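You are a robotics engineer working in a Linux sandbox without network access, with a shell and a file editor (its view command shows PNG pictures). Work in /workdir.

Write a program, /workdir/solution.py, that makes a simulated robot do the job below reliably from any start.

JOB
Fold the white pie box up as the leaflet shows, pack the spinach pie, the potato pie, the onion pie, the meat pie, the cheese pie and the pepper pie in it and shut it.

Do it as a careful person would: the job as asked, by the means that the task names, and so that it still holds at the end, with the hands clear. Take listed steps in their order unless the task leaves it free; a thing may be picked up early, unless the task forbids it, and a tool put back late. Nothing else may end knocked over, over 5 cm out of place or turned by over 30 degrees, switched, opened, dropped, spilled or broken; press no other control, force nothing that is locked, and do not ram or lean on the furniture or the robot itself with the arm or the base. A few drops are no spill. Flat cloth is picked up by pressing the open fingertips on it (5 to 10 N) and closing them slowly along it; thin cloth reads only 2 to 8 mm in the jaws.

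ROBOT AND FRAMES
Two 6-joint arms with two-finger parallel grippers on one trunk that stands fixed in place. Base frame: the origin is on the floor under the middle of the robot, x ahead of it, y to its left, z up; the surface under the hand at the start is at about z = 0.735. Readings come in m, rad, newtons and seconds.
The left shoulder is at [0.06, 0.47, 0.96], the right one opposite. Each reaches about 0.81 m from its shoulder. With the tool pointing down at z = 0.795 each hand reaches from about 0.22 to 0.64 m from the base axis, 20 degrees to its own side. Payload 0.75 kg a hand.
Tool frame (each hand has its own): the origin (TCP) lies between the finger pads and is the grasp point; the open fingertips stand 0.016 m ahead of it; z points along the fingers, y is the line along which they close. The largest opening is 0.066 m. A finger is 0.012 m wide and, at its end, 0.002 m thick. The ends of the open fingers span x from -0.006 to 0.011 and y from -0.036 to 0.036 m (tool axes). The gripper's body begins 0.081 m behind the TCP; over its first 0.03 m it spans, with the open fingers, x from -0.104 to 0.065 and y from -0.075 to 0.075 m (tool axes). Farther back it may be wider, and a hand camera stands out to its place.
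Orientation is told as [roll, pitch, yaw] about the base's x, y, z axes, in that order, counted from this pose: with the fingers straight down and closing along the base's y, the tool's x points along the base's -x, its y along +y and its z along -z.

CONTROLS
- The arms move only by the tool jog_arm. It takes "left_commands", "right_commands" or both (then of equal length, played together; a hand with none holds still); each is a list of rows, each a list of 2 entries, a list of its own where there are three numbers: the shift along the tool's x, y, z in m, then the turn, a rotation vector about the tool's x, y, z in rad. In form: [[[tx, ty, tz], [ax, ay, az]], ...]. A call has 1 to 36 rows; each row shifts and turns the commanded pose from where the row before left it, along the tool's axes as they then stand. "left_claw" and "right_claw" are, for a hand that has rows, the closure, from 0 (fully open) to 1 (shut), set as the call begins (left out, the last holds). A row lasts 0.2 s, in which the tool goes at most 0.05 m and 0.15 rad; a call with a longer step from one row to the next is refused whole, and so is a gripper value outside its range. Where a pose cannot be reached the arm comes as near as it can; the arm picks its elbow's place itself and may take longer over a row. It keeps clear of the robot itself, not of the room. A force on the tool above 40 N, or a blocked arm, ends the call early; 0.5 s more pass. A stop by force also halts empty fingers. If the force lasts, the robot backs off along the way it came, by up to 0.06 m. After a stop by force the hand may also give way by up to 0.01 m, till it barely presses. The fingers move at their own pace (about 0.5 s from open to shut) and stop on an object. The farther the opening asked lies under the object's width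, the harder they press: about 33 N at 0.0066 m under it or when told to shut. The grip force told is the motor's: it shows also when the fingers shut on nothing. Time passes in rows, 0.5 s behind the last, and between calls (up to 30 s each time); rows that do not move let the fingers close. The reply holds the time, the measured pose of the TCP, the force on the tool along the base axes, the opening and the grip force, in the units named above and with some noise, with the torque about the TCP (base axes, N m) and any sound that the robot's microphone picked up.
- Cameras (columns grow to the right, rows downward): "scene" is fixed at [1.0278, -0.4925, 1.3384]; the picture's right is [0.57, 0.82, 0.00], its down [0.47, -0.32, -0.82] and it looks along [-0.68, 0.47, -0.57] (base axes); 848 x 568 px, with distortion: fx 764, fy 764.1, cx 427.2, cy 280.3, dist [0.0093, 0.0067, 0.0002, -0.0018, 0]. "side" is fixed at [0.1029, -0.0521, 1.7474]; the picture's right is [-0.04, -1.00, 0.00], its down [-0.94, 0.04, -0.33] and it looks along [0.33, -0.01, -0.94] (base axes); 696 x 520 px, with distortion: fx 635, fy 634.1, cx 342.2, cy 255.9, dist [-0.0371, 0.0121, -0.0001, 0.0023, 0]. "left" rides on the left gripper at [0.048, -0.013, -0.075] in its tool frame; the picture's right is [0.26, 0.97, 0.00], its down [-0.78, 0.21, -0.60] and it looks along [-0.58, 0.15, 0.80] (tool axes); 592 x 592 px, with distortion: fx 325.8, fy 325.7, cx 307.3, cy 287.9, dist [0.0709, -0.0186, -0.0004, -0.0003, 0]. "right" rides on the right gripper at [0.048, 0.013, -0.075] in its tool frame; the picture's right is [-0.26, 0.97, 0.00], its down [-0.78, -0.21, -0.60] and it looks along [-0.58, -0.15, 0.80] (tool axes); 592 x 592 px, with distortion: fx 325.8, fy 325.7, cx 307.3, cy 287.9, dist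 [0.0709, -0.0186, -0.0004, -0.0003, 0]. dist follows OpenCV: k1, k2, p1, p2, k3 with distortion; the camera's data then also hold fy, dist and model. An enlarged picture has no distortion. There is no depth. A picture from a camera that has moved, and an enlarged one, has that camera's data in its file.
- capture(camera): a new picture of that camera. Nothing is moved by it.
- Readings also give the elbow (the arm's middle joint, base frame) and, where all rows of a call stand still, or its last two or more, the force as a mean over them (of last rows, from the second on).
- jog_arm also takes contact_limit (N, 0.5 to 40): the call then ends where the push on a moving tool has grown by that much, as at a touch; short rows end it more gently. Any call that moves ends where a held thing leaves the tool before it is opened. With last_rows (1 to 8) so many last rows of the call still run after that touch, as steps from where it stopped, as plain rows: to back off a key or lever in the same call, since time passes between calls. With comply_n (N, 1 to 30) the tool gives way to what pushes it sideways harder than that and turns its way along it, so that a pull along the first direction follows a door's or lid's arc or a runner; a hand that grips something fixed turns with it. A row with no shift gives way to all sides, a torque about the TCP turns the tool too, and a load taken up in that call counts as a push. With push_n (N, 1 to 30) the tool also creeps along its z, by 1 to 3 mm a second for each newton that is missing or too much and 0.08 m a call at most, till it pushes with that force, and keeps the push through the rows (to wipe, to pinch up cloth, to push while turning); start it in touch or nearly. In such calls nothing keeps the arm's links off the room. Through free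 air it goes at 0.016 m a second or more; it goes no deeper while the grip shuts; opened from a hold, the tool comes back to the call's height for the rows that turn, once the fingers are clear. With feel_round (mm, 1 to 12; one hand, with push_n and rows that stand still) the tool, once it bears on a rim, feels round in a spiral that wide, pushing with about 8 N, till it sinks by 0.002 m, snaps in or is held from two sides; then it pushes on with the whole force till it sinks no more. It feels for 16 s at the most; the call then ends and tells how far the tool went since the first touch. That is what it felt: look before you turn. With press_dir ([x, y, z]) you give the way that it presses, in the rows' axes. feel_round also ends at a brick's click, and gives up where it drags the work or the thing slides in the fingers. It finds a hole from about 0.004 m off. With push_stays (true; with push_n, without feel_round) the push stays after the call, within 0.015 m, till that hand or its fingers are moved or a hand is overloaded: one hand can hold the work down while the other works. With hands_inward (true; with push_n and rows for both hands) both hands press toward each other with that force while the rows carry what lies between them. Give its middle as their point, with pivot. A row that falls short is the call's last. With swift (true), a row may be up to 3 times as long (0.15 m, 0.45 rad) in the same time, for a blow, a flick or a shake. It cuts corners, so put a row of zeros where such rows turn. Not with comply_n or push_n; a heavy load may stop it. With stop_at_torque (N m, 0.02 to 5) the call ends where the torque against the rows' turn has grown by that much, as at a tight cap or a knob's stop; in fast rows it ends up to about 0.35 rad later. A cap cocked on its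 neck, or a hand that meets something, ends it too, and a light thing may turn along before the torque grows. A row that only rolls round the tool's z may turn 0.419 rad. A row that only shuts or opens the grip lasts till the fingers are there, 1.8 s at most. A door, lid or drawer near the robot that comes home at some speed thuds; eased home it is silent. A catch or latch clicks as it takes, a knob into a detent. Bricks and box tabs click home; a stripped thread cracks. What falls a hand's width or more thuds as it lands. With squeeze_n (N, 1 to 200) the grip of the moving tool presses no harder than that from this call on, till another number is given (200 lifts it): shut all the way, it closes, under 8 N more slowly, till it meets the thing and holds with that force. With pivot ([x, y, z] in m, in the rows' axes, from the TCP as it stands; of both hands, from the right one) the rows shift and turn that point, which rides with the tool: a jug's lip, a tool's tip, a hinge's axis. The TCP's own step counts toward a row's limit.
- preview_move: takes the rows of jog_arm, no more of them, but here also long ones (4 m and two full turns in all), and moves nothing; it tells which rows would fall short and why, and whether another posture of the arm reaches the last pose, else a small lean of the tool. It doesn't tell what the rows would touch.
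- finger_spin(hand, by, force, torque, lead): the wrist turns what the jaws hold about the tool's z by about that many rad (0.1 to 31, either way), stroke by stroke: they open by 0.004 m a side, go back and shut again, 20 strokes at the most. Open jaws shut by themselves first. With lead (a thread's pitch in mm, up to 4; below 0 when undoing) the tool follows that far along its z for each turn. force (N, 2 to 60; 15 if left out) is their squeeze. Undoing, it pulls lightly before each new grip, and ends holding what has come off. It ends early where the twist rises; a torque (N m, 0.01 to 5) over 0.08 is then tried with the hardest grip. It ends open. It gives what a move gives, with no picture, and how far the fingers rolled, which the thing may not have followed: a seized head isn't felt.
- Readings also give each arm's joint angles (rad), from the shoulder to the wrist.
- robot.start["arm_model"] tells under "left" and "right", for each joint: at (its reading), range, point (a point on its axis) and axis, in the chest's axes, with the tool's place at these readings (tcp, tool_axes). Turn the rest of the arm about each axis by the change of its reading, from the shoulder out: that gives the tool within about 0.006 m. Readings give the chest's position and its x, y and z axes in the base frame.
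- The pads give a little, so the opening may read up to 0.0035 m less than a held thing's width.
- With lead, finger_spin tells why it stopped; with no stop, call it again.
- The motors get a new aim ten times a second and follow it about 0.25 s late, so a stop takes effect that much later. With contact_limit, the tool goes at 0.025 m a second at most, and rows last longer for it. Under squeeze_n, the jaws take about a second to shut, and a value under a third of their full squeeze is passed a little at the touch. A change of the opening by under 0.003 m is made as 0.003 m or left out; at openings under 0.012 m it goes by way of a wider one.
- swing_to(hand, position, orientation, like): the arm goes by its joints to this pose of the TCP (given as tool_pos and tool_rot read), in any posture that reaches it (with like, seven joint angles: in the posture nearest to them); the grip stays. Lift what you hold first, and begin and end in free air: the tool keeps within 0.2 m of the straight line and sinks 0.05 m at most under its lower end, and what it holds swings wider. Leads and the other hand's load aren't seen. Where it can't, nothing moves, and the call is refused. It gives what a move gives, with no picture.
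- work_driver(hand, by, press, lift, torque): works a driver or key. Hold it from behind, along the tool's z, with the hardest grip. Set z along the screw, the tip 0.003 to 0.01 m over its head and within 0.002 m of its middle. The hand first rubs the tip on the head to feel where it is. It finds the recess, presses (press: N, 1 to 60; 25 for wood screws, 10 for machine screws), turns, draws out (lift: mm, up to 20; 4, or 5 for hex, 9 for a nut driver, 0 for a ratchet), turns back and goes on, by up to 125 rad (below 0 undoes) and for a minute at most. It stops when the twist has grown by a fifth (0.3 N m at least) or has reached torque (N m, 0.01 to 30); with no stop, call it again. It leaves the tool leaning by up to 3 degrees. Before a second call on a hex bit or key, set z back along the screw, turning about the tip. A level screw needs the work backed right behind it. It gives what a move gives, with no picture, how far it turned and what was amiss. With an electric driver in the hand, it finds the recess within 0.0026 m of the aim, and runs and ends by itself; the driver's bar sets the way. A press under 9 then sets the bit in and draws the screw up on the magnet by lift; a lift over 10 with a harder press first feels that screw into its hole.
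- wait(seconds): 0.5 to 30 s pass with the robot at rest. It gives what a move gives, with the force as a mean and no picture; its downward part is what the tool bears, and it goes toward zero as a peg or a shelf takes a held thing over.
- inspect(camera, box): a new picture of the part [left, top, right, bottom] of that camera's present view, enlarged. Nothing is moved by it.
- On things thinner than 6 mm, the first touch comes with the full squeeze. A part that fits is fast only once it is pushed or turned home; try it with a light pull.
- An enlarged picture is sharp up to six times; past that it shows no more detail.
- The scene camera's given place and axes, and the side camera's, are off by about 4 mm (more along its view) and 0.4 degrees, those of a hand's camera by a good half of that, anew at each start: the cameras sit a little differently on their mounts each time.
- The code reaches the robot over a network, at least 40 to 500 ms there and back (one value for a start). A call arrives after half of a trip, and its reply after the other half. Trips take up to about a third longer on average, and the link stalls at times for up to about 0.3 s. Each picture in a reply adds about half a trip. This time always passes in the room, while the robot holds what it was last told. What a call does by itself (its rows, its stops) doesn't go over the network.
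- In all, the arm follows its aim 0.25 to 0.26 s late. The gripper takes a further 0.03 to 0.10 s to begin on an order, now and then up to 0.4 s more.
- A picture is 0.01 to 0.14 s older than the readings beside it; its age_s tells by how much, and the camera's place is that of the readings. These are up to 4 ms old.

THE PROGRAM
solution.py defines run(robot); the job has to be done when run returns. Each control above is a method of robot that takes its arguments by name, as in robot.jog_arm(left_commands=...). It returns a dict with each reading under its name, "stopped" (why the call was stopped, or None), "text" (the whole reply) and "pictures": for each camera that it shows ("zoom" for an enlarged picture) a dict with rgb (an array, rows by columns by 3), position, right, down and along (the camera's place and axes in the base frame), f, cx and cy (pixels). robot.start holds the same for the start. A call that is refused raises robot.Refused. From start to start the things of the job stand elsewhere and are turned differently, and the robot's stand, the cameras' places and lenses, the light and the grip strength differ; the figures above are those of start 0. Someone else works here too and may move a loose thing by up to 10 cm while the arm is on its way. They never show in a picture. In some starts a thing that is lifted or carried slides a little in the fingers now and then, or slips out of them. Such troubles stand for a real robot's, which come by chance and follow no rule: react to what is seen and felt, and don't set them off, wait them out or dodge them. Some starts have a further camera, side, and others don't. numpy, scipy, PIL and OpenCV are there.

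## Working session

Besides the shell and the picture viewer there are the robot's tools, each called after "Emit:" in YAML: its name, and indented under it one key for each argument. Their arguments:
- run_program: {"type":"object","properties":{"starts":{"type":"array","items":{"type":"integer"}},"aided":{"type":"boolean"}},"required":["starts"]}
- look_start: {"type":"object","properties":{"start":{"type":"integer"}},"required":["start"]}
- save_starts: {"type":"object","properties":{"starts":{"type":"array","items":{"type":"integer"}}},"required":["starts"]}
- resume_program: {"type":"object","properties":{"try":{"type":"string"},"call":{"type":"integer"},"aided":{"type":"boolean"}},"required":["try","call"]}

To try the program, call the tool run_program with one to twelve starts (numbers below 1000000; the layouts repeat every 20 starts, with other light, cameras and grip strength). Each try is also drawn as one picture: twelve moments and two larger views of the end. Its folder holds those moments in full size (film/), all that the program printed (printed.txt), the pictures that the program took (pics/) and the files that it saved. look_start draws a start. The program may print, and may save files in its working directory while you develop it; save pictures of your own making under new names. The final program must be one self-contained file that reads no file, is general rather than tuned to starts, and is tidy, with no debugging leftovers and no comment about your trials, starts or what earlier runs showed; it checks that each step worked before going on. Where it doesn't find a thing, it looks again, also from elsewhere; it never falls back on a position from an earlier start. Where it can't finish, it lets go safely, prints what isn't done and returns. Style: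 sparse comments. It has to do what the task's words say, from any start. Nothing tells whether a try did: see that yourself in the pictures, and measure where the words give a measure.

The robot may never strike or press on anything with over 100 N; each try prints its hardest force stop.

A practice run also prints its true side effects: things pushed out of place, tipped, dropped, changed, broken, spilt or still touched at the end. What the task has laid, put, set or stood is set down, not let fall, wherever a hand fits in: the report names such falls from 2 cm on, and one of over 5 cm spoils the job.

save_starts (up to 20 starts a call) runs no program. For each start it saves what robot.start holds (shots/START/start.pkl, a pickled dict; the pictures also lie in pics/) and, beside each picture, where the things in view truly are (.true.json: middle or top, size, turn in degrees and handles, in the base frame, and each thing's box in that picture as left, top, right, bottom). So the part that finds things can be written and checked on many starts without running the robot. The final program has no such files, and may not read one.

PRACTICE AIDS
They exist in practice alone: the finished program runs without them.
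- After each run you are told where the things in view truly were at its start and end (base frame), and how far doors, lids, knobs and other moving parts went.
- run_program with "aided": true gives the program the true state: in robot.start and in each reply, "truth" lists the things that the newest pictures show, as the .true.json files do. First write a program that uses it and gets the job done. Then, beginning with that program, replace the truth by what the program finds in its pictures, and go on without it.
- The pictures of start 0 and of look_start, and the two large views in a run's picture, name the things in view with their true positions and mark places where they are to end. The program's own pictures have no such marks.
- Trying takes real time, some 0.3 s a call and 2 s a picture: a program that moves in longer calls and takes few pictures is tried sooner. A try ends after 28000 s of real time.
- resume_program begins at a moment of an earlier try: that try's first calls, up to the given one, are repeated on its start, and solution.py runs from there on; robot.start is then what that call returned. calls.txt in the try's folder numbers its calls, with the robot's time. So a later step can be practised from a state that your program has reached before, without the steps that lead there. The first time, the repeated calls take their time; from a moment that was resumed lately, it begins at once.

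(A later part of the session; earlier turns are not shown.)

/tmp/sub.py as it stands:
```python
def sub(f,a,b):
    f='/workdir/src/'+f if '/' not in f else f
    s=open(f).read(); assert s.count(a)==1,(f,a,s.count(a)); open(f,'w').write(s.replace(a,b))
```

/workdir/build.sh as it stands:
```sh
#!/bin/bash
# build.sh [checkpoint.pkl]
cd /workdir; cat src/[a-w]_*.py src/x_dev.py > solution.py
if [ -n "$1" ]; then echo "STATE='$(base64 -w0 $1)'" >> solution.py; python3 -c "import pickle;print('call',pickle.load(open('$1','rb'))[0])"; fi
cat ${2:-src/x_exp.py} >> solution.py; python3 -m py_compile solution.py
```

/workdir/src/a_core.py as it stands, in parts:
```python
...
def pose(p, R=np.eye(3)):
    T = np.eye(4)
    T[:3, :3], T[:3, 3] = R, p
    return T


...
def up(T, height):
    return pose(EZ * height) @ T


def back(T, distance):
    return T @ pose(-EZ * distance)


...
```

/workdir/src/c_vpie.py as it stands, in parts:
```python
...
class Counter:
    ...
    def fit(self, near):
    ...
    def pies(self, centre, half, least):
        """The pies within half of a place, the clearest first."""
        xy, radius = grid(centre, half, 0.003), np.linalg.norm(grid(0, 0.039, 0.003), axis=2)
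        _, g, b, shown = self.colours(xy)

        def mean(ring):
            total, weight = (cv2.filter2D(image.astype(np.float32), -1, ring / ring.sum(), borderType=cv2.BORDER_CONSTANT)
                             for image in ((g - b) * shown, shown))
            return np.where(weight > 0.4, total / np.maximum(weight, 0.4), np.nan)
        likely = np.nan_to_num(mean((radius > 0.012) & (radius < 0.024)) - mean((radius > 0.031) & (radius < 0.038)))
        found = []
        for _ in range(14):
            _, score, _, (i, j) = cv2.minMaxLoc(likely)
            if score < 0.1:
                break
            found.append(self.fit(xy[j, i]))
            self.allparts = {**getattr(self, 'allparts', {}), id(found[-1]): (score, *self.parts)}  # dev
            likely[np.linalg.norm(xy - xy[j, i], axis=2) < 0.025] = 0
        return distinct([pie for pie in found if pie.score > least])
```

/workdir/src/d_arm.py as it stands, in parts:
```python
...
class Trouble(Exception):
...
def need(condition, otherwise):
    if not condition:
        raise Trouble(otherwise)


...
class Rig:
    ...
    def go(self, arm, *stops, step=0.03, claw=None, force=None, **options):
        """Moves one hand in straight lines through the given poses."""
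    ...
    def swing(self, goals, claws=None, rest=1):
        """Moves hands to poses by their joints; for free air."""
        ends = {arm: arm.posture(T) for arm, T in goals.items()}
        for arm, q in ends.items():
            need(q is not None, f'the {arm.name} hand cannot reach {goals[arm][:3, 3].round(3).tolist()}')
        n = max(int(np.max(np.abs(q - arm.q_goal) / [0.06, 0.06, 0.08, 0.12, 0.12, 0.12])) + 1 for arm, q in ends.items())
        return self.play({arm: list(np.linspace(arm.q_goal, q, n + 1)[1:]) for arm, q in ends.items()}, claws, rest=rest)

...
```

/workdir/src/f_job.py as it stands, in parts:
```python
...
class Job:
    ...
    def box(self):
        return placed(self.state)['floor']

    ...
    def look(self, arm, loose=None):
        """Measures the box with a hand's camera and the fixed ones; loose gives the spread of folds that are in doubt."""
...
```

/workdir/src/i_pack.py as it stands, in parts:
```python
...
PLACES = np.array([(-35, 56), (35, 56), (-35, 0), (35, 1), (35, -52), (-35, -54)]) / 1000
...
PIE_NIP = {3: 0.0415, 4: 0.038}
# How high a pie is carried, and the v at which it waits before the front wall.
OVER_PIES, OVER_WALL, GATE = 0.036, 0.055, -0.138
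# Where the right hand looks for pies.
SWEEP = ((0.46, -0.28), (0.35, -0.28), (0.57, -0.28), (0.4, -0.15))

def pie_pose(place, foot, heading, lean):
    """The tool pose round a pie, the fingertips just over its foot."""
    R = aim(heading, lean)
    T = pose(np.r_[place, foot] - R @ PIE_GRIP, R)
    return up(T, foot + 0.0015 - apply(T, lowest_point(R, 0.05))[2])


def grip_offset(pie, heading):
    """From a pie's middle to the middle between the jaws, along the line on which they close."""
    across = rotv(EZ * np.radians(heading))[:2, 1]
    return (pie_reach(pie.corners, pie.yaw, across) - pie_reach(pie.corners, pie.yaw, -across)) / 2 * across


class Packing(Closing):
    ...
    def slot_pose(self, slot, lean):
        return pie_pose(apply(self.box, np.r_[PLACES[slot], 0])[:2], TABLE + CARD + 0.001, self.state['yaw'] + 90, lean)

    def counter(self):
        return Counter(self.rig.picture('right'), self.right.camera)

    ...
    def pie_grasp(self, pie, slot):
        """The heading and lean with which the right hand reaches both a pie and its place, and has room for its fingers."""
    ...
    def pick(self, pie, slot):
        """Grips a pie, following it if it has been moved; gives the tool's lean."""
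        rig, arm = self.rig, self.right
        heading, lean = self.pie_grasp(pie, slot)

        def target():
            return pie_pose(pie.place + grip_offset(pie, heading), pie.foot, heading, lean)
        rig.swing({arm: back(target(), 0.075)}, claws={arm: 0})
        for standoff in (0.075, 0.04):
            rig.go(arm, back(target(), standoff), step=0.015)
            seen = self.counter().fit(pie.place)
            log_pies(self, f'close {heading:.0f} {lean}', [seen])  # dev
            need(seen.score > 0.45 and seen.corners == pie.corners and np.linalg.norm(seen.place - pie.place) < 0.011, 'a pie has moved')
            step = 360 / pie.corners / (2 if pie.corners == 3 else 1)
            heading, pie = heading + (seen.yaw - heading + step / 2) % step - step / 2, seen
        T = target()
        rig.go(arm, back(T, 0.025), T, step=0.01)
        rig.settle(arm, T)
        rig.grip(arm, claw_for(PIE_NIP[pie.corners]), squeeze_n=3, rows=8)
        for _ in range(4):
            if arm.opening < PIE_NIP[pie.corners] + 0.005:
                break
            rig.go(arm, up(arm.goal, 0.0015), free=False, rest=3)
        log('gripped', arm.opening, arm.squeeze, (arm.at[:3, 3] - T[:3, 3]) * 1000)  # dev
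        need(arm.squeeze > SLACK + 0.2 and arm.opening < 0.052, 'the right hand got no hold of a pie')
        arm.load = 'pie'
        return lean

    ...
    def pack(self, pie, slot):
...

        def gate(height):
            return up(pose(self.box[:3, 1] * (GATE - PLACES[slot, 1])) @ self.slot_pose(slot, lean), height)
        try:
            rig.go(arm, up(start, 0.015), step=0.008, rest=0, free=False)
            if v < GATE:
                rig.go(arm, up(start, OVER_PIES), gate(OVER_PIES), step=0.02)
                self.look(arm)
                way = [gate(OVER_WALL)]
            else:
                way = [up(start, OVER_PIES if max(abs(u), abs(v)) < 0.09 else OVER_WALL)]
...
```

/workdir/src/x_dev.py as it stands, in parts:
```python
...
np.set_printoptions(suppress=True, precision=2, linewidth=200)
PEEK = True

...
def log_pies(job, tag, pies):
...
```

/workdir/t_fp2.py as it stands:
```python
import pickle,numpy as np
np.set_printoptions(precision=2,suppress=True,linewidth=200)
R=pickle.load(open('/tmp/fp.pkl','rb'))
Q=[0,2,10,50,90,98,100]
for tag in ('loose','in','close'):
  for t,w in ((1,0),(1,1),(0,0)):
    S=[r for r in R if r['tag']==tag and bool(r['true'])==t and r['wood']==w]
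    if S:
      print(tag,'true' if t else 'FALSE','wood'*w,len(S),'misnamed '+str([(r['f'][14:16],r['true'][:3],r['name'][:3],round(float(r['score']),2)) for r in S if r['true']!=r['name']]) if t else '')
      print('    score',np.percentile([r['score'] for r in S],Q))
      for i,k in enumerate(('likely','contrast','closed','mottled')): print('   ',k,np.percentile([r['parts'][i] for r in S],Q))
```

```bash
cd /workdir && python3 - <<'E'
import sys,re; sys.path.insert(0,'/tmp')
from sub import sub
sub('c_vpie.py','(radius > 0.012) & (radius < 0.024)','(radius > 0.016) & (radius < 0.025)')
sub('i_pack.py',"(0.57, -0.28), (0.4, -0.15))","(0.57, -0.28), (0.4, -0.15), (0.28, -0.25))")
sub('i_pack.py','''# How high a pie is carried, and the v at which it waits before the front wall.
OVER_PIES, OVER_WALL, GATE = 0.036, 0.055, -0.138
''','''# How high a pie is carried, and the v at which it is just before and just behind the front wall.
OVER_PIES, OVER_WALL, OUTSIDE, INSIDE = 0.036, 0.055, -0.138, -0.053
''')
sub('i_pack.py','''        def gate(height):
            return up(pose(self.box[:3, 1] * (GATE - PLACES[slot, 1])) @ self.slot_pose(slot, lean), height)
        try:
            rig.go(arm, up(start, 0.015), step=0.008, rest=0, free=False)
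            if v < GATE:
                rig.go(arm, up(start, OVER_PIES), gate(OVER_PIES), step=0.02)
                self.look(arm)
                way = [gate(OVER_WALL)]
''','''        def over(v, height):
            return up(pose(self.box[:3, 1] * (v - PLACES[slot, 1])) @ self.slot_pose(slot, lean), height)
        try:
            rig.go(arm, up(start, 0.015), step=0.008, rest=0, free=False)
            if v < OUTSIDE:
                rig.go(arm, up(start, OVER_PIES), over(OUTSIDE, OVER_PIES), step=0.02)
                self.look(arm)
                way = [over(OUTSIDE, OVER_WALL), over(INSIDE, OVER_WALL), over(INSIDE, OVER_PIES)]
''')
s=open('src/i_pack.py').read()
a=s.index("        heading, lean = self.pie_grasp(pie, slot)\n\n        def target"); b=s.index("        T = target()\n        rig.go(arm, back(T, 0.025)")
s=s[:a]+'''
        def target():
            return pie_pose(pie.place + grip_offset(pie, heading), pie.foot, heading, lean)
        for _ in range(3):
            heading, lean = self.pie_grasp(pie, slot)
            rig.swing({arm: back(target(), 0.075)}, claws={arm: 0})
            for standoff in (0.075, 0.04):
                rig.go(arm, back(target(), standoff), step=0.015)
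                expected, pie = pie, self.counter().fit(pie.place)
                log_pies(self, f'close {heading:.0f} {lean}', [pie])  # dev
                need(pie.score > 0.4, 'a pie has moved')
                if pie.corners != expected.corners or np.linalg.norm(pie.place - expected.place) > 0.011:
                    break
                step = 60 if pie.corners == 3 else 90
                heading += (pie.yaw - heading + step / 2) % step - step / 2
            else:
                break
        else:
            raise Trouble('a pie could not be made out')
'''+s[b:]
s=s.replace("squeeze_n=3, rows=8)","squeeze_n=3, rows=14)")
open('src/i_pack.py','w').write(s)
E
sed -n 92,135p src/i_pack.py; ./build.sh; head -20 t_name.py; OMP_NUM_THREADS=1 timeout 560 python3 t_fp.py && python3 t_fp2.py | grep -A1 -E "^(loose|in|close)"
```

```text
    def pick(self, pie, slot):
        """Grips a pie, following it if it has been moved; gives the tool's lean."""
        rig, arm = self.rig, self.right

        def target():
            return pie_pose(pie.place + grip_offset(pie, heading), pie.foot, heading, lean)
        for _ in range(3):
            heading, lean = self.pie_grasp(pie, slot)
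            rig.swing({arm: back(target(), 0.075)}, claws={arm: 0})
            for standoff in (0.075, 0.04):
                rig.go(arm, back(target(), standoff), step=0.015)
                expected, pie = pie, self.counter().fit(pie.place)
                log_pies(self, f'close {heading:.0f} {lean}', [pie])  # dev
                need(pie.score > 0.4, 'a pie has moved')
                if pie.corners != expected.corners or np.linalg.norm(pie.place - expected.place) > 0.011:
                    break
                step = 60 if pie.corners == 3 else 90
                heading += (pie.yaw - heading + step / 2) % step - step / 2
            else:
                break
        else:
            raise Trouble('a pie could not be made out')
        T = target()
        rig.go(arm, back(T, 0.025), T, step=0.01)
        rig.settle(arm, T)
        rig.grip(arm, claw_for(PIE_NIP[pie.corners]), squeeze_n=3, rows=14)
        for _ in range(4):
            if arm.opening < PIE_NIP[pie.corners] + 0.005:
                break
            rig.go(arm, up(arm.goal, 0.0015), free=False, rest=3)
        log('gripped', arm.opening, arm.squeeze, (arm.at[:3, 3] - T[:3, 3]) * 1000)  # dev
        need(arm.squeeze > SLACK + 0.2 and arm.opening < 0.052, 'the right hand got no hold of a pie')
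        arm.load = 'pie'
        return lean

    def set_down(self, goal):
        rig, arm = self.rig, self.right
        rig.go(arm, up(goal, 0.015), step=0.015, rest=0)
        rig.go(arm, goal, step=0.005)
        peek(self, f'down {arm.opening}', (0, 0, 0), 0.13)  # dev
        arm.load = None
        rig.grip(arm, claw_for(arm.opening + 0.017), squeeze_n=200)
        rig.go(arm, up(goal, 0.03), up(goal, 0.07), step=0.015)
exec(open('/workdir/q.py').read())
from tools import montage
def loadview(d):
    v=View.__new__(View); v.rgb=cv2.imdecode(d['png'],1); v.f,v.c,v.dist,v.T=d['f'],d['c'],d['dist'],d['T']; v.size=np.array(v.rgb.shape[1::-1]); v.camera=d['camera']; return v
def crop(c,place,h=.016,half=.03):
    xy=grid(place,half,.0004); Q=apply(inv(c.camera),np.dstack([xy,np.full(xy.shape[:2],PIE_FOOT+h)])); return sample(c.view.rgb,c.view.pixels(Q))
if __name__=='__main__':
    ims=[]
    for run in sorted(glob.glob('runs/085*')):
        f=[f for f in sorted(glob.glob(run+'/pie_*')) if pickle.load(open(f,'rb'))['tag']=='loose'][0]
        r=pickle.load(open(f,'rb')); v=loadview(r['view']); c=Counter(v,v.camera)
        for name in PIES:
            p=c.fit(np.array(r['true'][name]['centre'][:2])); im=crop(c,p.place).copy(); cv2.putText(im,p.name[:3]+'%.2f'%p.score,(2,12),0,.45,(0,0,255),1); cv2.rectangle(im,(68,68),(82,82),(0,0,255)); ims.append(im)
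    montage(ims,6,'pics/m0.png')
loose true  503 misnamed [('44', 'spi', 'pot', 0.41), ('45', 'mea', 'oni', 0.15), ('48', 'spi', 'pot', 0.25), ('51', 'pot', 'oni', 0.12), ('52', 'mea', 'oni', 0.17), ('52', 'mea', 'oni', 0.18), ('67', 'spi', 'pot', 0.21), ('67', 'che', 'spi', 0.17), ('44', 'spi', 'pot', 0.4), ('44', 'spi', 'pot', 0.4), ('51', 'pot', 'oni', 0.13), ('51', 'oni', 'pot', 0.13), ('51', 'oni', 'pot', 0.24), ('67', 'che', 'spi', 0.15), ('67', 'che', 'mea', 0.16)]
    score [0.12 0.17 0.49 0.83 0.92 0.93 0.96]Traceback (most recent call last):
  File "/workdir/t_fp2.py", line 11, in <module>
    for i,k in enumerate(('likely','contrast','closed','mottled')): print('   ',k,np.percentile([r['parts'][i] for r in S],Q))
                                                                                  ~~~~~~~~~~~~~^^^^^^^^^^^^^^^^^^^^^^^^^^^^^^
    return _quantile_unchecked(
        a, q, axis, out, overwrite_input, method, keepdims, weights)
    return _ureduce(a,
                    func=_quantile_ureduce_func,
    ...<5 lines>...
                    overwrite_input=overwrite_input,
                    method=method)
    r = func(a, **kwargs)
    result = _quantile(arr,
                       quantiles=q,
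    ...<2 lines>...
                       out=out,
                       weights=wgt)
    result = _lerp(previous,
                next,
                gamma,
                out=out)
    diff_b_a = subtract(b, a)
TypeError: numpy boolean subtract, the `-` operator, is not supported, use the bitwise_xor, the `^` operator, or the logical_xor function instead.
```

```bash
cd /workdir && python3 - <<'E'
s=open('src/i_pack.py').read()
a=s.index("    def pick(self"); b=s.index("        T = target()\n        rig.go(arm, back(T, 0.025)")
s=s[:a]+'''    def pick(self, pie, slot, tries=3):
        """Grips a pie, following it if it has been moved; gives the tool's lean."""
        rig, arm = self.rig, self.right
        heading, lean = self.pie_grasp(pie, slot)

        def target():
            return pie_pose(pie.place + grip_offset(pie, heading), pie.foot, heading, lean)
        rig.swing({arm: back(target(), 0.075)}, claws={arm: 0})
        for standoff in (0.075, 0.04):
            rig.go(arm, back(target(), standoff), step=0.015)
            seen = self.counter().fit(pie.place)
            log_pies(self, f'close {heading:.0f} {lean}', [seen])  # dev
            need(tries and seen.score > 0.4, 'a pie is not where it was')
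            if seen.corners != pie.corners or np.linalg.norm(seen.place - pie.place) > 0.011:
                return self.pick(seen, slot, tries - 1)
            step = 60 if pie.corners == 3 else 90
            heading, pie = heading + (seen.yaw - heading + step / 2) % step - step / 2, seen
'''+s[b:]
open('src/i_pack.py','w').write(s)
E
sed -i '$d' t_fp2.py; python3 t_fp2.py | cut -c1-150; ./build.sh; python3 dry.py 5 | grep -v "rtray" | tail -12
```

```text
loose true  503 misnamed [('44', 'spi', 'pot', 0.41), ('45', 'mea', 'oni', 0.15), ('48', 'spi', 'pot', 0.25), ('51', 'pot', 'oni', 0.12), ('52', 'mea'
    score [0.12 0.17 0.49 0.83 0.92 0.93 0.96]
loose true wood 20 misnamed []
    score [0.17 0.17 0.27 0.58 0.66 0.7  0.7 ]
loose FALSE  614 
    score [0.1  0.1  0.11 0.14 0.19 0.24 0.34]
in true  237 misnamed []
    score [0.52 0.63 0.7  0.79 0.87 0.9  0.91]
in FALSE  216 
    score [0.1  0.1  0.1  0.14 0.23 0.24 0.26]
close true  149 misnamed []
    score [0.54 0.6  0.66 0.82 0.92 0.94 0.94]
close true wood 12 misnamed []
    score [0.6  0.6  0.6  0.66 0.7  0.71 0.71]
close FALSE  1 
    score [0.24 0.24 0.24 0.24 0.24 0.24 0.24]
tight click_tabs:1516 close_front:1538 achieve:1916 {'ltab': 11}
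# STAGE 5 folding the flaps of the lid
tight approach:1173 take:1218 bend_flaps:1571 {'lstand': 9}
tight take:1221 bend_flaps:1571 fold_flaps:1609 {'lstand': 8}
tight crease_flap:1597 fold_flaps:1615 achieve:1916 {'lFINGERTABLE': 0}
# STAGE 6 raising the back and the lid
tight raise_lid:1638 achieve:1916 experiment:2107 {'jump': np.float64(0.37)}
tight push_lid:1629 raise_lid:1651 achieve:1916 {'lbox': -23}
# STAGE 7 packing the pies
# STAGE 8 shutting the lid
DONE
dry ok 518 calls 2718 rows 178 pics
```

```bash
cd /workdir && sed -i 's/^PEEK = True/PEEK = False/' src/x_dev.py && ./build.sh; cat sm.py
```

```text
# summary of dev logs: sm.py 085 [v]
import sys,glob,re,numpy as np
for d in sorted(glob.glob(f'/workdir/runs/{sys.argv[1]}*')):
    L=open(d+'/log.txt').read().splitlines(); print('==',d[-11:],[l for l in L if l.startswith('CHECK')][-1:])
    offs=[[float(x) for x in re.search(r'ERR x=(\S+) y=(\S+) yaw=(\S+)',l).groups()] for l in L if 'ERR x' in l]
    off=np.median(offs,0) if offs else 0
    sh=[float(l.split()[4]) for l in L if l.startswith('look')]
    g=[round(float(l.split()[1])*1000) for l in L if l.startswith('gripped')]
    print('  off',off,'share',np.percentile(sh,[0,10,50]) if sh else '','grips',g,*[l[:9] for l in L if re.match(r'cal |left |right ',l)])
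    for l in L:
        bad=re.match(r'TROUBLE|STOPPED|#|Trace|\w+Error|  File',l) and 'click, click' not in l
        if l.startswith('look'):
            bad=float(l.split()[4])<.72
            if 'ERR x' in l:
                e=l.split('ERR')[1].split(); v=np.array([float(x.split('=')[1]) for x in e[:3]])-off
                bad|=abs(v).max()>4.5 or any(abs(float(x.split('=')[1]))>7 for x in e[3:])
        if l.startswith('take'): bad=not .0015<float(l.split()[-1])<.003
        if re.search(r'tilt\d',l): bad=True
        if bad: print('  ',l[:210])
    push=[l for l in L if re.match(r'@ \d+ push',l)]; pin=[l for l in L if re.match(r'@ \d+ pinch',l)]
    print('   pinch',[' '.join(re.findall(r'0\.0\d+|top=\d+|inner=\d+',l)) for l in pin],'push',[l.split()[3] for l in push],'flat',[re.findall(r'(?:wing.|lip)=1[1-9]\d',l) for l in L if re.match(r'@ \d+ flat',l)])
    for l in L:
        if re.match(r'@ \d+ (lid 82|off)',l): print('  ',re.sub(r'(ear.|x|y|yaw|side.|heel.)=\S+ ?','',l))
    print('  ',[l for l in L if l.startswith('STATE')][-1:])
```

Emit:
run_program:
  starts: [25,73,77,51,101,103,108,110,112,116,119,105]
  aided: true

```text
start 25: the program ran to its end; ended at 989 s after 567 calls; force stops 0; side effects: none; picture: runs/096_start25/film.png
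truly, at the start (base frame, m): white pie box middle [0.354, -0.029, 0.736], turned -10.0 degrees; spinach pie middle [0.272, -0.287, 0.75], turned -95.0 degrees; white pie box inside top [0.354, -0.027, 0.738], turned -10.0 degrees; potato pie middle [0.352, -0.286, 0.75], turned -86.0 degrees; onion pie middle [0.432, -0.285, 0.75], turned -77.0 degrees; meat pie middle [0.277, -0.367, 0.75], turned -95.0 degrees; cheese pie middle [0.357, -0.366, 0.75], turned -86.0 degrees; pepper pie middle [0.437, -0.365, 0.75], turned -77.0 degrees; white pie box left side middle [0.243, -0.009, 0.736], turned to 0.0 degrees (shut 90.0, open 0.0); white pie box left front ear middle [0.222, -0.127, 0.736], turned to 0.0 degrees (shut 90.0, open 0.0); white pie box front wall middle [0.333, -0.145, 0.736], turned to -0.0 degrees (shut 90.0, open 0.0); white pie box wall top middle [0.329, -0.17, 0.736], turned to 0.0 degrees (shut 90.0, open 0.0); white pie box inner wall middle [0.324, -0.194, 0.736], turned to 0.0 degrees (shut 90.0, open 0.0); white pie box left back ear middle [0.264, 0.107, 0.736], turned to 0.0 degrees (shut 90.0, open 0.0); white pie box back wall middle [0.375, 0.087, 0.736], turned to -0.0 degrees (shut 90.0, open 0.0); white pie box right side middle [0.465, -0.049, 0.736], turned to 0.0 degrees (shut 90.0, open 0.0)
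truly, at the end (base frame, m): white pie box middle [0.39, -0.004, 0.736], turned 0.0 degrees; spinach pie middle [0.346, 0.051, 0.749], turned -150.0 degrees; white pie box inside top [0.39, -0.002, 0.738], turned 0.0 degrees; potato pie middle [0.422, 0.052, 0.749], turned -91.0 degrees; onion pie middle [0.346, -0.012, 0.749], turned -31.0 degrees; meat pie middle [0.421, -0.005, 0.749], turned -91.0 degrees; cheese pie middle [0.422, -0.059, 0.749], turned -89.0 degrees; pepper pie middle [0.353, -0.065, 0.749], turned -2.0 degrees; baking tray middle [0.356, -0.326, 0.739], turned -89.0 degrees; pierced wind cover middle [0.382, -0.505, 0.77], turned -90.0 degrees; bowl grommet middle [0.287, -0.5, 0.755], turned -90.0 degrees; white pie box wall top middle [0.391, -0.097, 0.78], turned to 81.5 degrees (shut 90.0, open 0.0); white pie box left front ear middle [0.326, -0.098, 0.758], turned to 89.5 degrees (shut 90.0, open 0.0); white pie box front wall middle [0.391, -0.101, 0.758], turned to 89.4 degrees (shut 90.0, open 0.0); brass shaft sleeve middle [0.282, -0.58, 0.775], turned -90.0 degrees; white pie box inner wall middle [0.391, -0.094, 0.759], turned to 97.4 degrees (shut 90.0, open 0.0)
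truly, parts that move: white pie box left side turns from 90 (shut) to 0 (open) degrees: 0 at the start, 0 to 140.8 on the way, 89.5 at the end; white pie box left front ear turns from 90 (shut) to 0 (open) degrees: 0 at the start, -10 to 151.3 on the way, 89.5 at the end; white pie box front wall turns from 90 (shut) to 0 (open) degrees: -0 at the start, -2.2 to 91.4 on the way, 89.4 at the end; white pie box wall top turns from 90 (shut) to 0 (open) degrees: 0 at the start, 0 to 90.6 on the way, 81.5 at the end; white pie box inner wall turns from 90 (shut) to 0 (open) degrees: 0 at the start, 0 to 110.4 on the way, 97.4 at the end; white pie box left back ear turns from 90 (shut) to 0 (open) degrees: 0 at the start, -0.5 to 161.6 on the way, 93.9 at the end; white pie box back wall turns from 90 (shut) to 0 (open) degrees: -0 at the start, -5.2 to 90.7 on the way, 37.9 at the end; white pie box right side turns from 90 (shut) to 0 (open) degrees: 0 at the start, 0 to 141.2 on the way, 88.7 at the end
DONE

start 73: the program ran to its end; ended at 1205 s after 626 calls; force stops 0; side effects: none; picture: runs/096_start73/film.png
truly, at the start (base frame, m): white pie box middle [0.437, 0.024, 0.736], turned -1.0 degrees; spinach pie middle [0.407, -0.229, 0.75], turned -99.0 degrees; white pie box inside top [0.437, 0.026, 0.738], turned -1.0 degrees; potato pie middle [0.487, -0.234, 0.75], turned -90.0 degrees; onion pie middle [0.567, -0.24, 0.75], turned -81.0 degrees; meat pie middle [0.406, -0.31, 0.75], turned -99.0 degrees; cheese pie middle [0.486, -0.314, 0.75], turned -90.0 degrees; pepper pie middle [0.565, -0.319, 0.75], turned -81.0 degrees; bowl grommet middle [0.337, -0.45, 0.755], turned -90.0 degrees; pierced wind cover middle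 [0.432, -0.455, 0.77], turned -90.0 degrees; baking tray middle [0.488, -0.275, 0.739], turned -93.0 degrees; white pie box left side middle [0.323, 0.027, 0.736], turned to 0.0 degrees (shut 90.0, open 0.0); white pie box left back ear middle [0.326, 0.144, 0.736], turned to 0.0 degrees (shut 90.0, open 0.0); brass shaft sleeve middle [0.332, -0.53, 0.775], turned -90.0 degrees; white pie box inner wall middle [0.433, -0.143, 0.736], turned to 0.0 degrees (shut 90.0, open 0.0); white pie box back wall middle [0.439, 0.142, 0.736], turned to -0.0 degrees (shut 90.0, open 0.0)
truly, at the end (base frame, m): white pie box middle [0.392, -0.009, 0.736], turned -2.0 degrees; spinach pie middle [0.355, 0.048, 0.749], turned -92.0 degrees; white pie box inside top [0.392, -0.007, 0.738], turned -2.0 degrees; potato pie middle [0.429, 0.046, 0.749], turned -92.0 degrees; onion pie middle [0.355, -0.008, 0.749], turned -95.0 degrees; meat pie middle [0.426, -0.012, 0.749], turned -91.0 degrees; cheese pie middle [0.423, -0.065, 0.749], turned -92.0 degrees; pepper pie middle [0.354, -0.064, 0.749], turned -94.0 degrees; bowl grommet middle [0.337, -0.45, 0.755], turned -90.0 degrees; pierced wind cover middle [0.432, -0.455, 0.77], turned -90.0 degrees; baking tray middle [0.488, -0.275, 0.739], turned -93.0 degrees; brass shaft sleeve middle [0.332, -0.53, 0.775], turned -90.0 degrees; white pie box wall top middle [0.388, -0.102, 0.78], turned to 80.5 degrees (shut 90.0, open 0.0); white pie box left front ear middle [0.324, -0.1, 0.758], turned to 89.6 degrees (shut 90.0, open 0.0); white pie box front wall middle [0.388, -0.106, 0.758], turned to 89.4 degrees (shut 90.0, open 0.0); white pie box inner wall middle [0.388, -0.099, 0.759], turned to 98.4 degrees (shut 90.0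, open 0.0)
truly, parts that move: white pie box left side turns from 90 (shut) to 0 (open) degrees: 0 at the start, 0 to 140 on the way, 90.4 at the end; white pie box left back ear turns from 90 (shut) to 0 (open) degrees: 0 at the start, -0.7 to 162.1 on the way, 91.8 at the end; white pie box inner wall turns from 90 (shut) to 0 (open) degrees: 0 at the start, -0.2 to 109.9 on the way, 98.4 at the end; white pie box back wall turns from 90 (shut) to 0 (open) degrees: -0 at the start, -3.2 to 90.8 on the way, 87.4 at the end; white pie box left front ear turns from 90 (shut) to 0 (open) degrees: -0 at the start, -8.2 to 148.4 on the way, 89.6 at the end; white pie box front wall turns from 90 (shut) to 0 (open) degrees: -0 at the start, -0 to 91.5 on the way, 89.4 at the end; white pie box wall top turns from 90 (shut) to 0 (open) degrees: 0 at the start, 0 to 89.7 on the way, 80.5 at the end; white pie box left lid wing turns from 90 (shut) to 0 (open) degrees: 0 at the start, 0 to 171.5 on the way, 96 at the end
DONE

start 77: the program ran to its end; ended at 1106 s after 562 calls; force stops 0; side effects: none; picture: runs/096_start77/film.png
truly, at the start (base frame, m): white pie box middle [0.437, 0.036, 0.736], turned 23.0 degrees; spinach pie middle [0.403, -0.239, 0.75], turned -98.0 degrees; white pie box inside top [0.437, 0.038, 0.738], turned 23.0 degrees; potato pie middle [0.483, -0.242, 0.75], turned -89.0 degrees; onion pie middle [0.563, -0.246, 0.75], turned -80.0 degrees; meat pie middle [0.403, -0.319, 0.75], turned -98.0 degrees; cheese pie middle [0.483, -0.322, 0.75], turned -89.0 degrees; pepper pie middle [0.563, -0.326, 0.75], turned -80.0 degrees; white pie box left side middle [0.333, -0.008, 0.736], turned to 0.0 degrees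 (shut 90.0, open 0.0); white pie box left back ear middle [0.288, 0.101, 0.736], turned to 0.0 degrees (shut 90.0, open 0.0); white pie box back wall middle [0.392, 0.145, 0.736], turned to -0.0 degrees (shut 90.0, open 0.0); white pie box left front ear middle [0.379, -0.119, 0.736], turned to 0.0 degrees (shut 90.0, open 0.0); white pie box front wall middle [0.483, -0.073, 0.736], turned to -0.0 degrees (shut 90.0, open 0.0); bowl grommet middle [0.337, -0.45, 0.755], turned -90.0 degrees; white pie box wall top middle [0.492, -0.096, 0.736], turned to 0.0 degrees (shut 90.0, open 0.0); pierced wind cover middle [0.432, -0.455, 0.77], turned -90.0 degrees
truly, at the end (base frame, m): white pie box middle [0.392, -0.01, 0.736], turned 0.0 degrees; spinach pie middle [0.351, 0.046, 0.749], turned -150.0 degrees; white pie box inside top [0.392, -0.008, 0.738], turned 0.0 degrees; potato pie middle [0.427, 0.048, 0.749], turned -92.0 degrees; onion pie middle [0.349, -0.014, 0.749], turned -30.0 degrees; meat pie middle [0.427, -0.013, 0.749], turned -89.0 degrees; cheese pie middle [0.426, -0.065, 0.749], turned -91.0 degrees; pepper pie middle [0.355, -0.068, 0.749], turned -91.0 degrees; bowl grommet middle [0.337, -0.45, 0.755], turned -90.0 degrees; pierced wind cover middle [0.432, -0.455, 0.77], turned -90.0 degrees; baking tray middle [0.485, -0.283, 0.739], turned -92.0 degrees; brass shaft sleeve middle [0.332, -0.53, 0.775], turned -90.0 degrees; white pie box wall top middle [0.391, -0.104, 0.78], turned to 79.1 degrees (shut 90.0, open 0.0); white pie box left front ear middle [0.327, -0.103, 0.758], turned to 89.5 degrees (shut 90.0, open 0.0); white pie box front wall middle [0.391, -0.107, 0.758], turned to 89.4 degrees (shut 90.0, open 0.0); white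 pie box inner wall middle [0.391, -0.1, 0.76], turned to 99.8 degrees (shut 90.0, open 0.0)
truly, parts that move: white pie box left side turns from 90 (shut) to 0 (open) degrees: 0 at the start, 0 to 141.1 on the way, 89.4 at the end; white pie box left back ear turns from 90 (shut) to 0 (open) degrees: 0 at the start, -0.6 to 160.3 on the way, 93.3 at the end; white pie box back wall turns from 90 (shut) to 0 (open) degrees: -0 at the start, -3.1 to 90.7 on the way, 38.4 at the end; white pie box left front ear turns from 90 (shut) to 0 (open) degrees: 0 at the start, -10.6 to 147.8 on the way, 89.5 at the end; white pie box front wall turns from 90 (shut) to 0 (open) degrees: -0 at the start, -3.3 to 91.5 on the way, 89.4 at the end; white pie box wall top turns from 90 (shut) to 0 (open) degrees: 0 at the start, 0 to 80.7 on the way, 79.1 at the end; white pie box inner wall turns from 90 (shut) to 0 (open) degrees: 0 at the start, 0 to 113.6 on the way, 99.8 at the end; white pie box right side turns from 90 (shut) to 0 (open) degrees: 0 at the start, 0 to 139.7 on the way, 88.6 at the end
DONE

start 51: the program ran to its end; ended at 964 s after 574 calls; force stops 0; side effects: meat pie broken; pepper pie broken; picture: runs/096_start51/film.png
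truly, at the start (base frame, m): white pie box middle [0.386, 0.034, 0.736], turned -20.0 degrees; spinach pie middle [0.457, -0.249, 0.75], turned -94.0 degrees; white pie box inside top [0.386, 0.036, 0.738], turned -20.0 degrees; potato pie middle [0.537, -0.247, 0.75], turned -85.0 degrees; onion pie middle [0.617, -0.245, 0.75], turned -76.0 degrees; meat pie middle [0.463, -0.329, 0.75], turned -94.0 degrees; cheese pie middle [0.543, -0.327, 0.75], turned -85.0 degrees; pepper pie middle [0.623, -0.324, 0.75], turned -76.0 degrees; pierced wind cover middle [0.382, -0.455, 0.77], turned -90.0 degrees; clay pipe bowl middle [0.362, -0.555, 0.772], turned -90.0 degrees; bowl grommet middle [0.287, -0.45, 0.755], turned -90.0 degrees; brass shaft sleeve middle [0.282, -0.53, 0.775], turned -90.0 degrees; ash plate middle [0.492, -0.535, 0.751], turned -90.0 degrees; baking tray middle [0.542, -0.287, 0.739], turned -88.0 degrees; white pie box left side middle [0.279, 0.072, 0.736], turned to 0.0 degrees (shut 90.0, open 0.0); white pie box left front ear middle [0.239, -0.041, 0.736], turned to -0.0 degrees (shut 90.0, open 0.0)
truly, at the end (base frame, m): white pie box middle [0.4, -0.008, 0.736], turned 0.0 degrees; spinach pie middle [0.363, 0.046, 0.749], turned -93.0 degrees; white pie box inside top [0.4, -0.007, 0.738], turned 0.0 degrees; potato pie middle [0.436, 0.045, 0.749], turned -97.0 degrees; onion pie middle [0.357, -0.014, 0.749], turned -32.0 degrees; meat pie middle [0.434, -0.013, 0.749], turned -90.0 degrees; cheese pie middle [0.431, -0.065, 0.749], turned -92.0 degrees; pepper pie middle [0.363, -0.067, 0.749], turned -2.0 degrees; pierced wind cover middle [0.382, -0.455, 0.77], turned -90.0 degrees; bowl grommet middle [0.287, -0.45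, 0.755], turned -90.0 degrees; brass shaft sleeve middle [0.282, -0.53, 0.775], turned -90.0 degrees; clay pipe bowl middle [0.362, -0.555, 0.772], turned -90.0 degrees; white pie box wall top middle [0.4, -0.102, 0.78], turned to 81.6 degrees (shut 90.0, open 0.0); white pie box left front ear middle [0.335, -0.101, 0.758], turned to 89.5 degrees (shut 90.0, open 0.0); white pie box front wall middle [0.4, -0.105, 0.758], turned to 89.4 degrees (shut 90.0, open 0.0); baking tray middle [0.542, -0.287, 0.739], turned -88.0 degrees
truly, parts that move: white pie box left side turns from 90 (shut) to 0 (open) degrees: 0 at the start, 0 to 140.1 on the way, 89.8 at the end; white pie box left front ear turns from 90 (shut) to 0 (open) degrees: -0 at the start, -8.5 to 148.2 on the way, 89.5 at the end; white pie box inner wall turns from 90 (shut) to 0 (open) degrees: 0 at the start, 0 to 109.7 on the way, 97.3 at the end; white pie box left back ear turns from 90 (shut) to 0 (open) degrees: 0 at the start, -0.5 to 160.2 on the way, 92.8 at the end; white pie box back wall turns from 90 (shut) to 0 (open) degrees: -0 at the start, -2.7 to 90.7 on the way, 38.1 at the end; white pie box front wall turns from 90 (shut) to 0 (open) degrees: -0 at the start, -1.8 to 91.2 on the way, 89.4 at the end; white pie box wall top turns from 90 (shut) to 0 (open) degrees: 0 at the start, 0 to 97.5 on the way, 81.6 at the end; white pie box right side turns from 90 (shut) to 0 (open) degrees: 0 at the start, 0 to 139.8 on the way, 88.7 at the end
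DONE

start 101: the program ran to its end; ended at 960 s after 546 calls; force stops 0; side effects: none; picture: runs/096_start101/film.png
truly, at the start (base frame, m): white pie box middle [0.509, 0.02, 0.736], turned -10.0 degrees; spinach pie middle [0.378, -0.237, 0.75], turned -109.0 degrees; white pie box inside top [0.509, 0.021, 0.738], turned -10.0 degrees; potato pie middle [0.455, -0.256, 0.75], turned -100.0 degrees; onion pie middle [0.533, -0.275, 0.75], turned -91.0 degrees; meat pie middle [0.362, -0.316, 0.75], turned -109.0 degrees; cheese pie middle [0.44, -0.335, 0.75], turned -100.0 degrees; pepper pie middle [0.518, -0.353, 0.75], turned -91.0 degrees; white pie box left front ear middle [0.377, -0.08, 0.736], turned to -0.0 degrees (shut 90.0, open 0.0); white pie box left side middle [0.397, 0.039, 0.736], turned to 0.0 degrees (shut 90.0, open 0.0); pierced wind cover middle [0.432, -0.505, 0.77], turned -90.0 degrees; baking tray middle [0.449, -0.296, 0.739], turned -103.0 degrees; bowl grommet middle [0.337, -0.5, 0.755], turned -90.0 degrees; white pie box front wall middle [0.489, -0.097, 0.736], turned to -0.0 degrees (shut 90.0, open 0.0); white pie box wall top middle [0.485, -0.122, 0.736], turned to 0.0 degrees (shut 90.0, open 0.0); white pie box inner wall middle [0.481, -0.146, 0.736], turned to 0.0 degrees (shut 90.0, open 0.0)
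truly, at the end (base frame, m): white pie box middle [0.39, -0.002, 0.736], turned 1.0 degrees; spinach pie middle [0.354, 0.051, 0.749], turned -89.0 degrees; white pie box inside top [0.39, -0.001, 0.738], turned 1.0 degrees; potato pie middle [0.426, 0.05, 0.749], turned -90.0 degrees; onion pie middle [0.354, -0.007, 0.749], turned -91.0 degrees; meat pie middle [0.423, -0.001, 0.749], turned -89.0 degrees; cheese pie middle [0.424, -0.054, 0.749], turned -88.0 degrees; pepper pie middle [0.354, -0.061, 0.749], turned -88.0 degrees; baking tray middle [0.449, -0.296, 0.739], turned -103.0 degrees; bowl grommet middle [0.337, -0.5, 0.755], turned -90.0 degrees; pierced wind cover middle [0.432, -0.505, 0.77], turned -90.0 degrees; white pie box wall top middle [0.39, -0.096, 0.78], turned to 79.3 degrees (shut 90.0, open 0.0); white pie box left front ear middle [0.327, -0.096, 0.757], turned to 89.6 degrees (shut 90.0, open 0.0); white pie box front wall middle [0.391, -0.099, 0.758], turned to 89.4 degrees (shut 90.0, open 0.0); brass shaft sleeve middle [0.332, -0.58, 0.775], turned -90.0 degrees; white pie box inner wall middle [0.39, -0.092, 0.76], turned to 99.6 degrees (shut 90.0, open 0.0)
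truly, parts that move: white pie box left front ear turns from 90 (shut) to 0 (open) degrees: -0 at the start, -9.6 to 146.9 on the way, 89.6 at the end; white pie box left side turns from 90 (shut) to 0 (open) degrees: 0 at the start, 0 to 140.6 on the way, 91.4 at the end; white pie box front wall turns from 90 (shut) to 0 (open) degrees: -0 at the start, -0.3 to 91.4 on the way, 89.4 at the end; white pie box wall top turns from 90 (shut) to 0 (open) degrees: 0 at the start, 0 to 88.3 on the way, 79.3 at the end; white pie box inner wall turns from 90 (shut) to 0 (open) degrees: 0 at the start, 0 to 110.4 on the way, 99.6 at the end; white pie box left back ear turns from 90 (shut) to 0 (open) degrees: 0 at the start, -1.5 to 159.7 on the way, 92.7 at the end; white pie box back wall turns from 90 (shut) to 0 (open) degrees: -0 at the start, -2.7 to 90.7 on the way, 38.2 at the end; white pie box left lid wing turns from 90 (shut) to 0 (open) degrees: 0 at the start, 0 to 165.8 on the way, 93.4 at the end
DONE

start 103: the program ran to its end; ended at 1151 s after 553 calls; force stops 0; side effects: none; picture: runs/096_start103/film.png
truly, at the start (base frame, m): white pie box middle [0.424, 0.06, 0.736], turned -7.0 degrees; spinach pie middle [0.469, -0.24, 0.75], turned -82.0 degrees; white pie box inside top [0.424, 0.061, 0.738], turned -7.0 degrees; potato pie middle [0.546, -0.221, 0.75], turned -73.0 degrees; onion pie middle [0.624, -0.201, 0.75], turned -64.0 degrees; meat pie middle [0.492, -0.317, 0.75], turned -82.0 degrees; cheese pie middle [0.569, -0.297, 0.75], turned -73.0 degrees; pepper pie middle [0.647, -0.277, 0.75], turned -64.0 degrees; white pie box left side middle [0.312, 0.074, 0.736], turned to 0.0 degrees (shut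 90.0, open 0.0); white pie box left front ear middle [0.297, -0.046, 0.736], turned to -0.0 degrees (shut 90.0, open 0.0); pierced wind cover middle [0.432, -0.455, 0.77], turned -90.0 degrees; bowl grommet middle [0.337, -0.45, 0.755], turned -90.0 degrees; white pie box front wall middle [0.409, -0.058, 0.736], turned to -0.0 degrees (shut 90.0, open 0.0); white pie box wall top middle [0.406, -0.082, 0.736], turned to 0.0 degrees (shut 90.0, open 0.0); baking tray middle [0.56, -0.259, 0.739], turned -76.0 degrees; white pie box inner wall middle [0.403, -0.107, 0.736], turned to 0.0 degrees (shut 90.0, open 0.0)
truly, at the end (base frame, m): white pie box middle [0.399, -0.002, 0.736], turned 0.0 degrees; spinach pie middle [0.357, 0.047, 0.749], turned -32.0 degrees; white pie box inside top [0.399, -0.001, 0.738], turned 0.0 degrees; potato pie middle [0.428, 0.046, 0.749], turned -25.0 degrees; onion pie middle [0.357, -0.009, 0.749], turned -29.0 degrees; meat pie middle [0.434, -0.004, 0.749], turned -91.0 degrees; cheese pie middle [0.434, -0.058, 0.749], turned -2.0 degrees; pepper pie middle [0.362, -0.06, 0.749], turned 1.0 degrees; bowl grommet middle [0.337, -0.45, 0.755], turned -90.0 degrees; pierced wind cover middle [0.432, -0.455, 0.77], turned -90.0 degrees; brass shaft sleeve middle [0.332, -0.53, 0.775], turned -90.0 degrees; white pie box wall top middle [0.398, -0.096, 0.78], turned to 82.3 degrees (shut 90.0, open 0.0); white pie box left front ear middle [0.333, -0.095, 0.758], turned to 89.5 degrees (shut 90.0, open 0.0); clay pipe bowl middle [0.412, -0.555, 0.772], turned -90.0 degrees; white pie box front wall middle [0.398, -0.099, 0.758], turned to 89.4 degrees (shut 90.0, open 0.0); white pie box inner wall middle [0.398, -0.092, 0.759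], turned to 96.6 degrees (shut 90.0, open 0.0)
truly, parts that move: white pie box left side turns from 90 (shut) to 0 (open) degrees: 0 at the start, 0 to 140.3 on the way, 89.5 at the end; white pie box left front ear turns from 90 (shut) to 0 (open) degrees: -0 at the start, -8.9 to 146.7 on the way, 89.5 at the end; white pie box front wall turns from 90 (shut) to 0 (open) degrees: -0 at the start, -0 to 91.2 on the way, 89.4 at the end; white pie box wall top turns from 90 (shut) to 0 (open) degrees: 0 at the start, 0 to 98.1 on the way, 82.3 at the end; white pie box inner wall turns from 90 (shut) to 0 (open) degrees: 0 at the start, 0 to 109.5 on the way, 96.6 at the end; white pie box left back ear turns from 90 (shut) to 0 (open) degrees: 0 at the start, -0.6 to 160.6 on the way, 93.8 at the end; white pie box back wall turns from 90 (shut) to 0 (open) degrees: -0 at the start, -3.3 to 90.8 on the way, 38.8 at the end; white pie box left lid wing turns from 90 (shut) to 0 (open) degrees: 0 at the start, 0 to 169.3 on the way, 95.1 at the end
DONE

start 108: the program ran to its end; ended at 1025 s after 570 calls; force stops 0; side effects: cheese pie broken; picture: runs/096_start108/film.png
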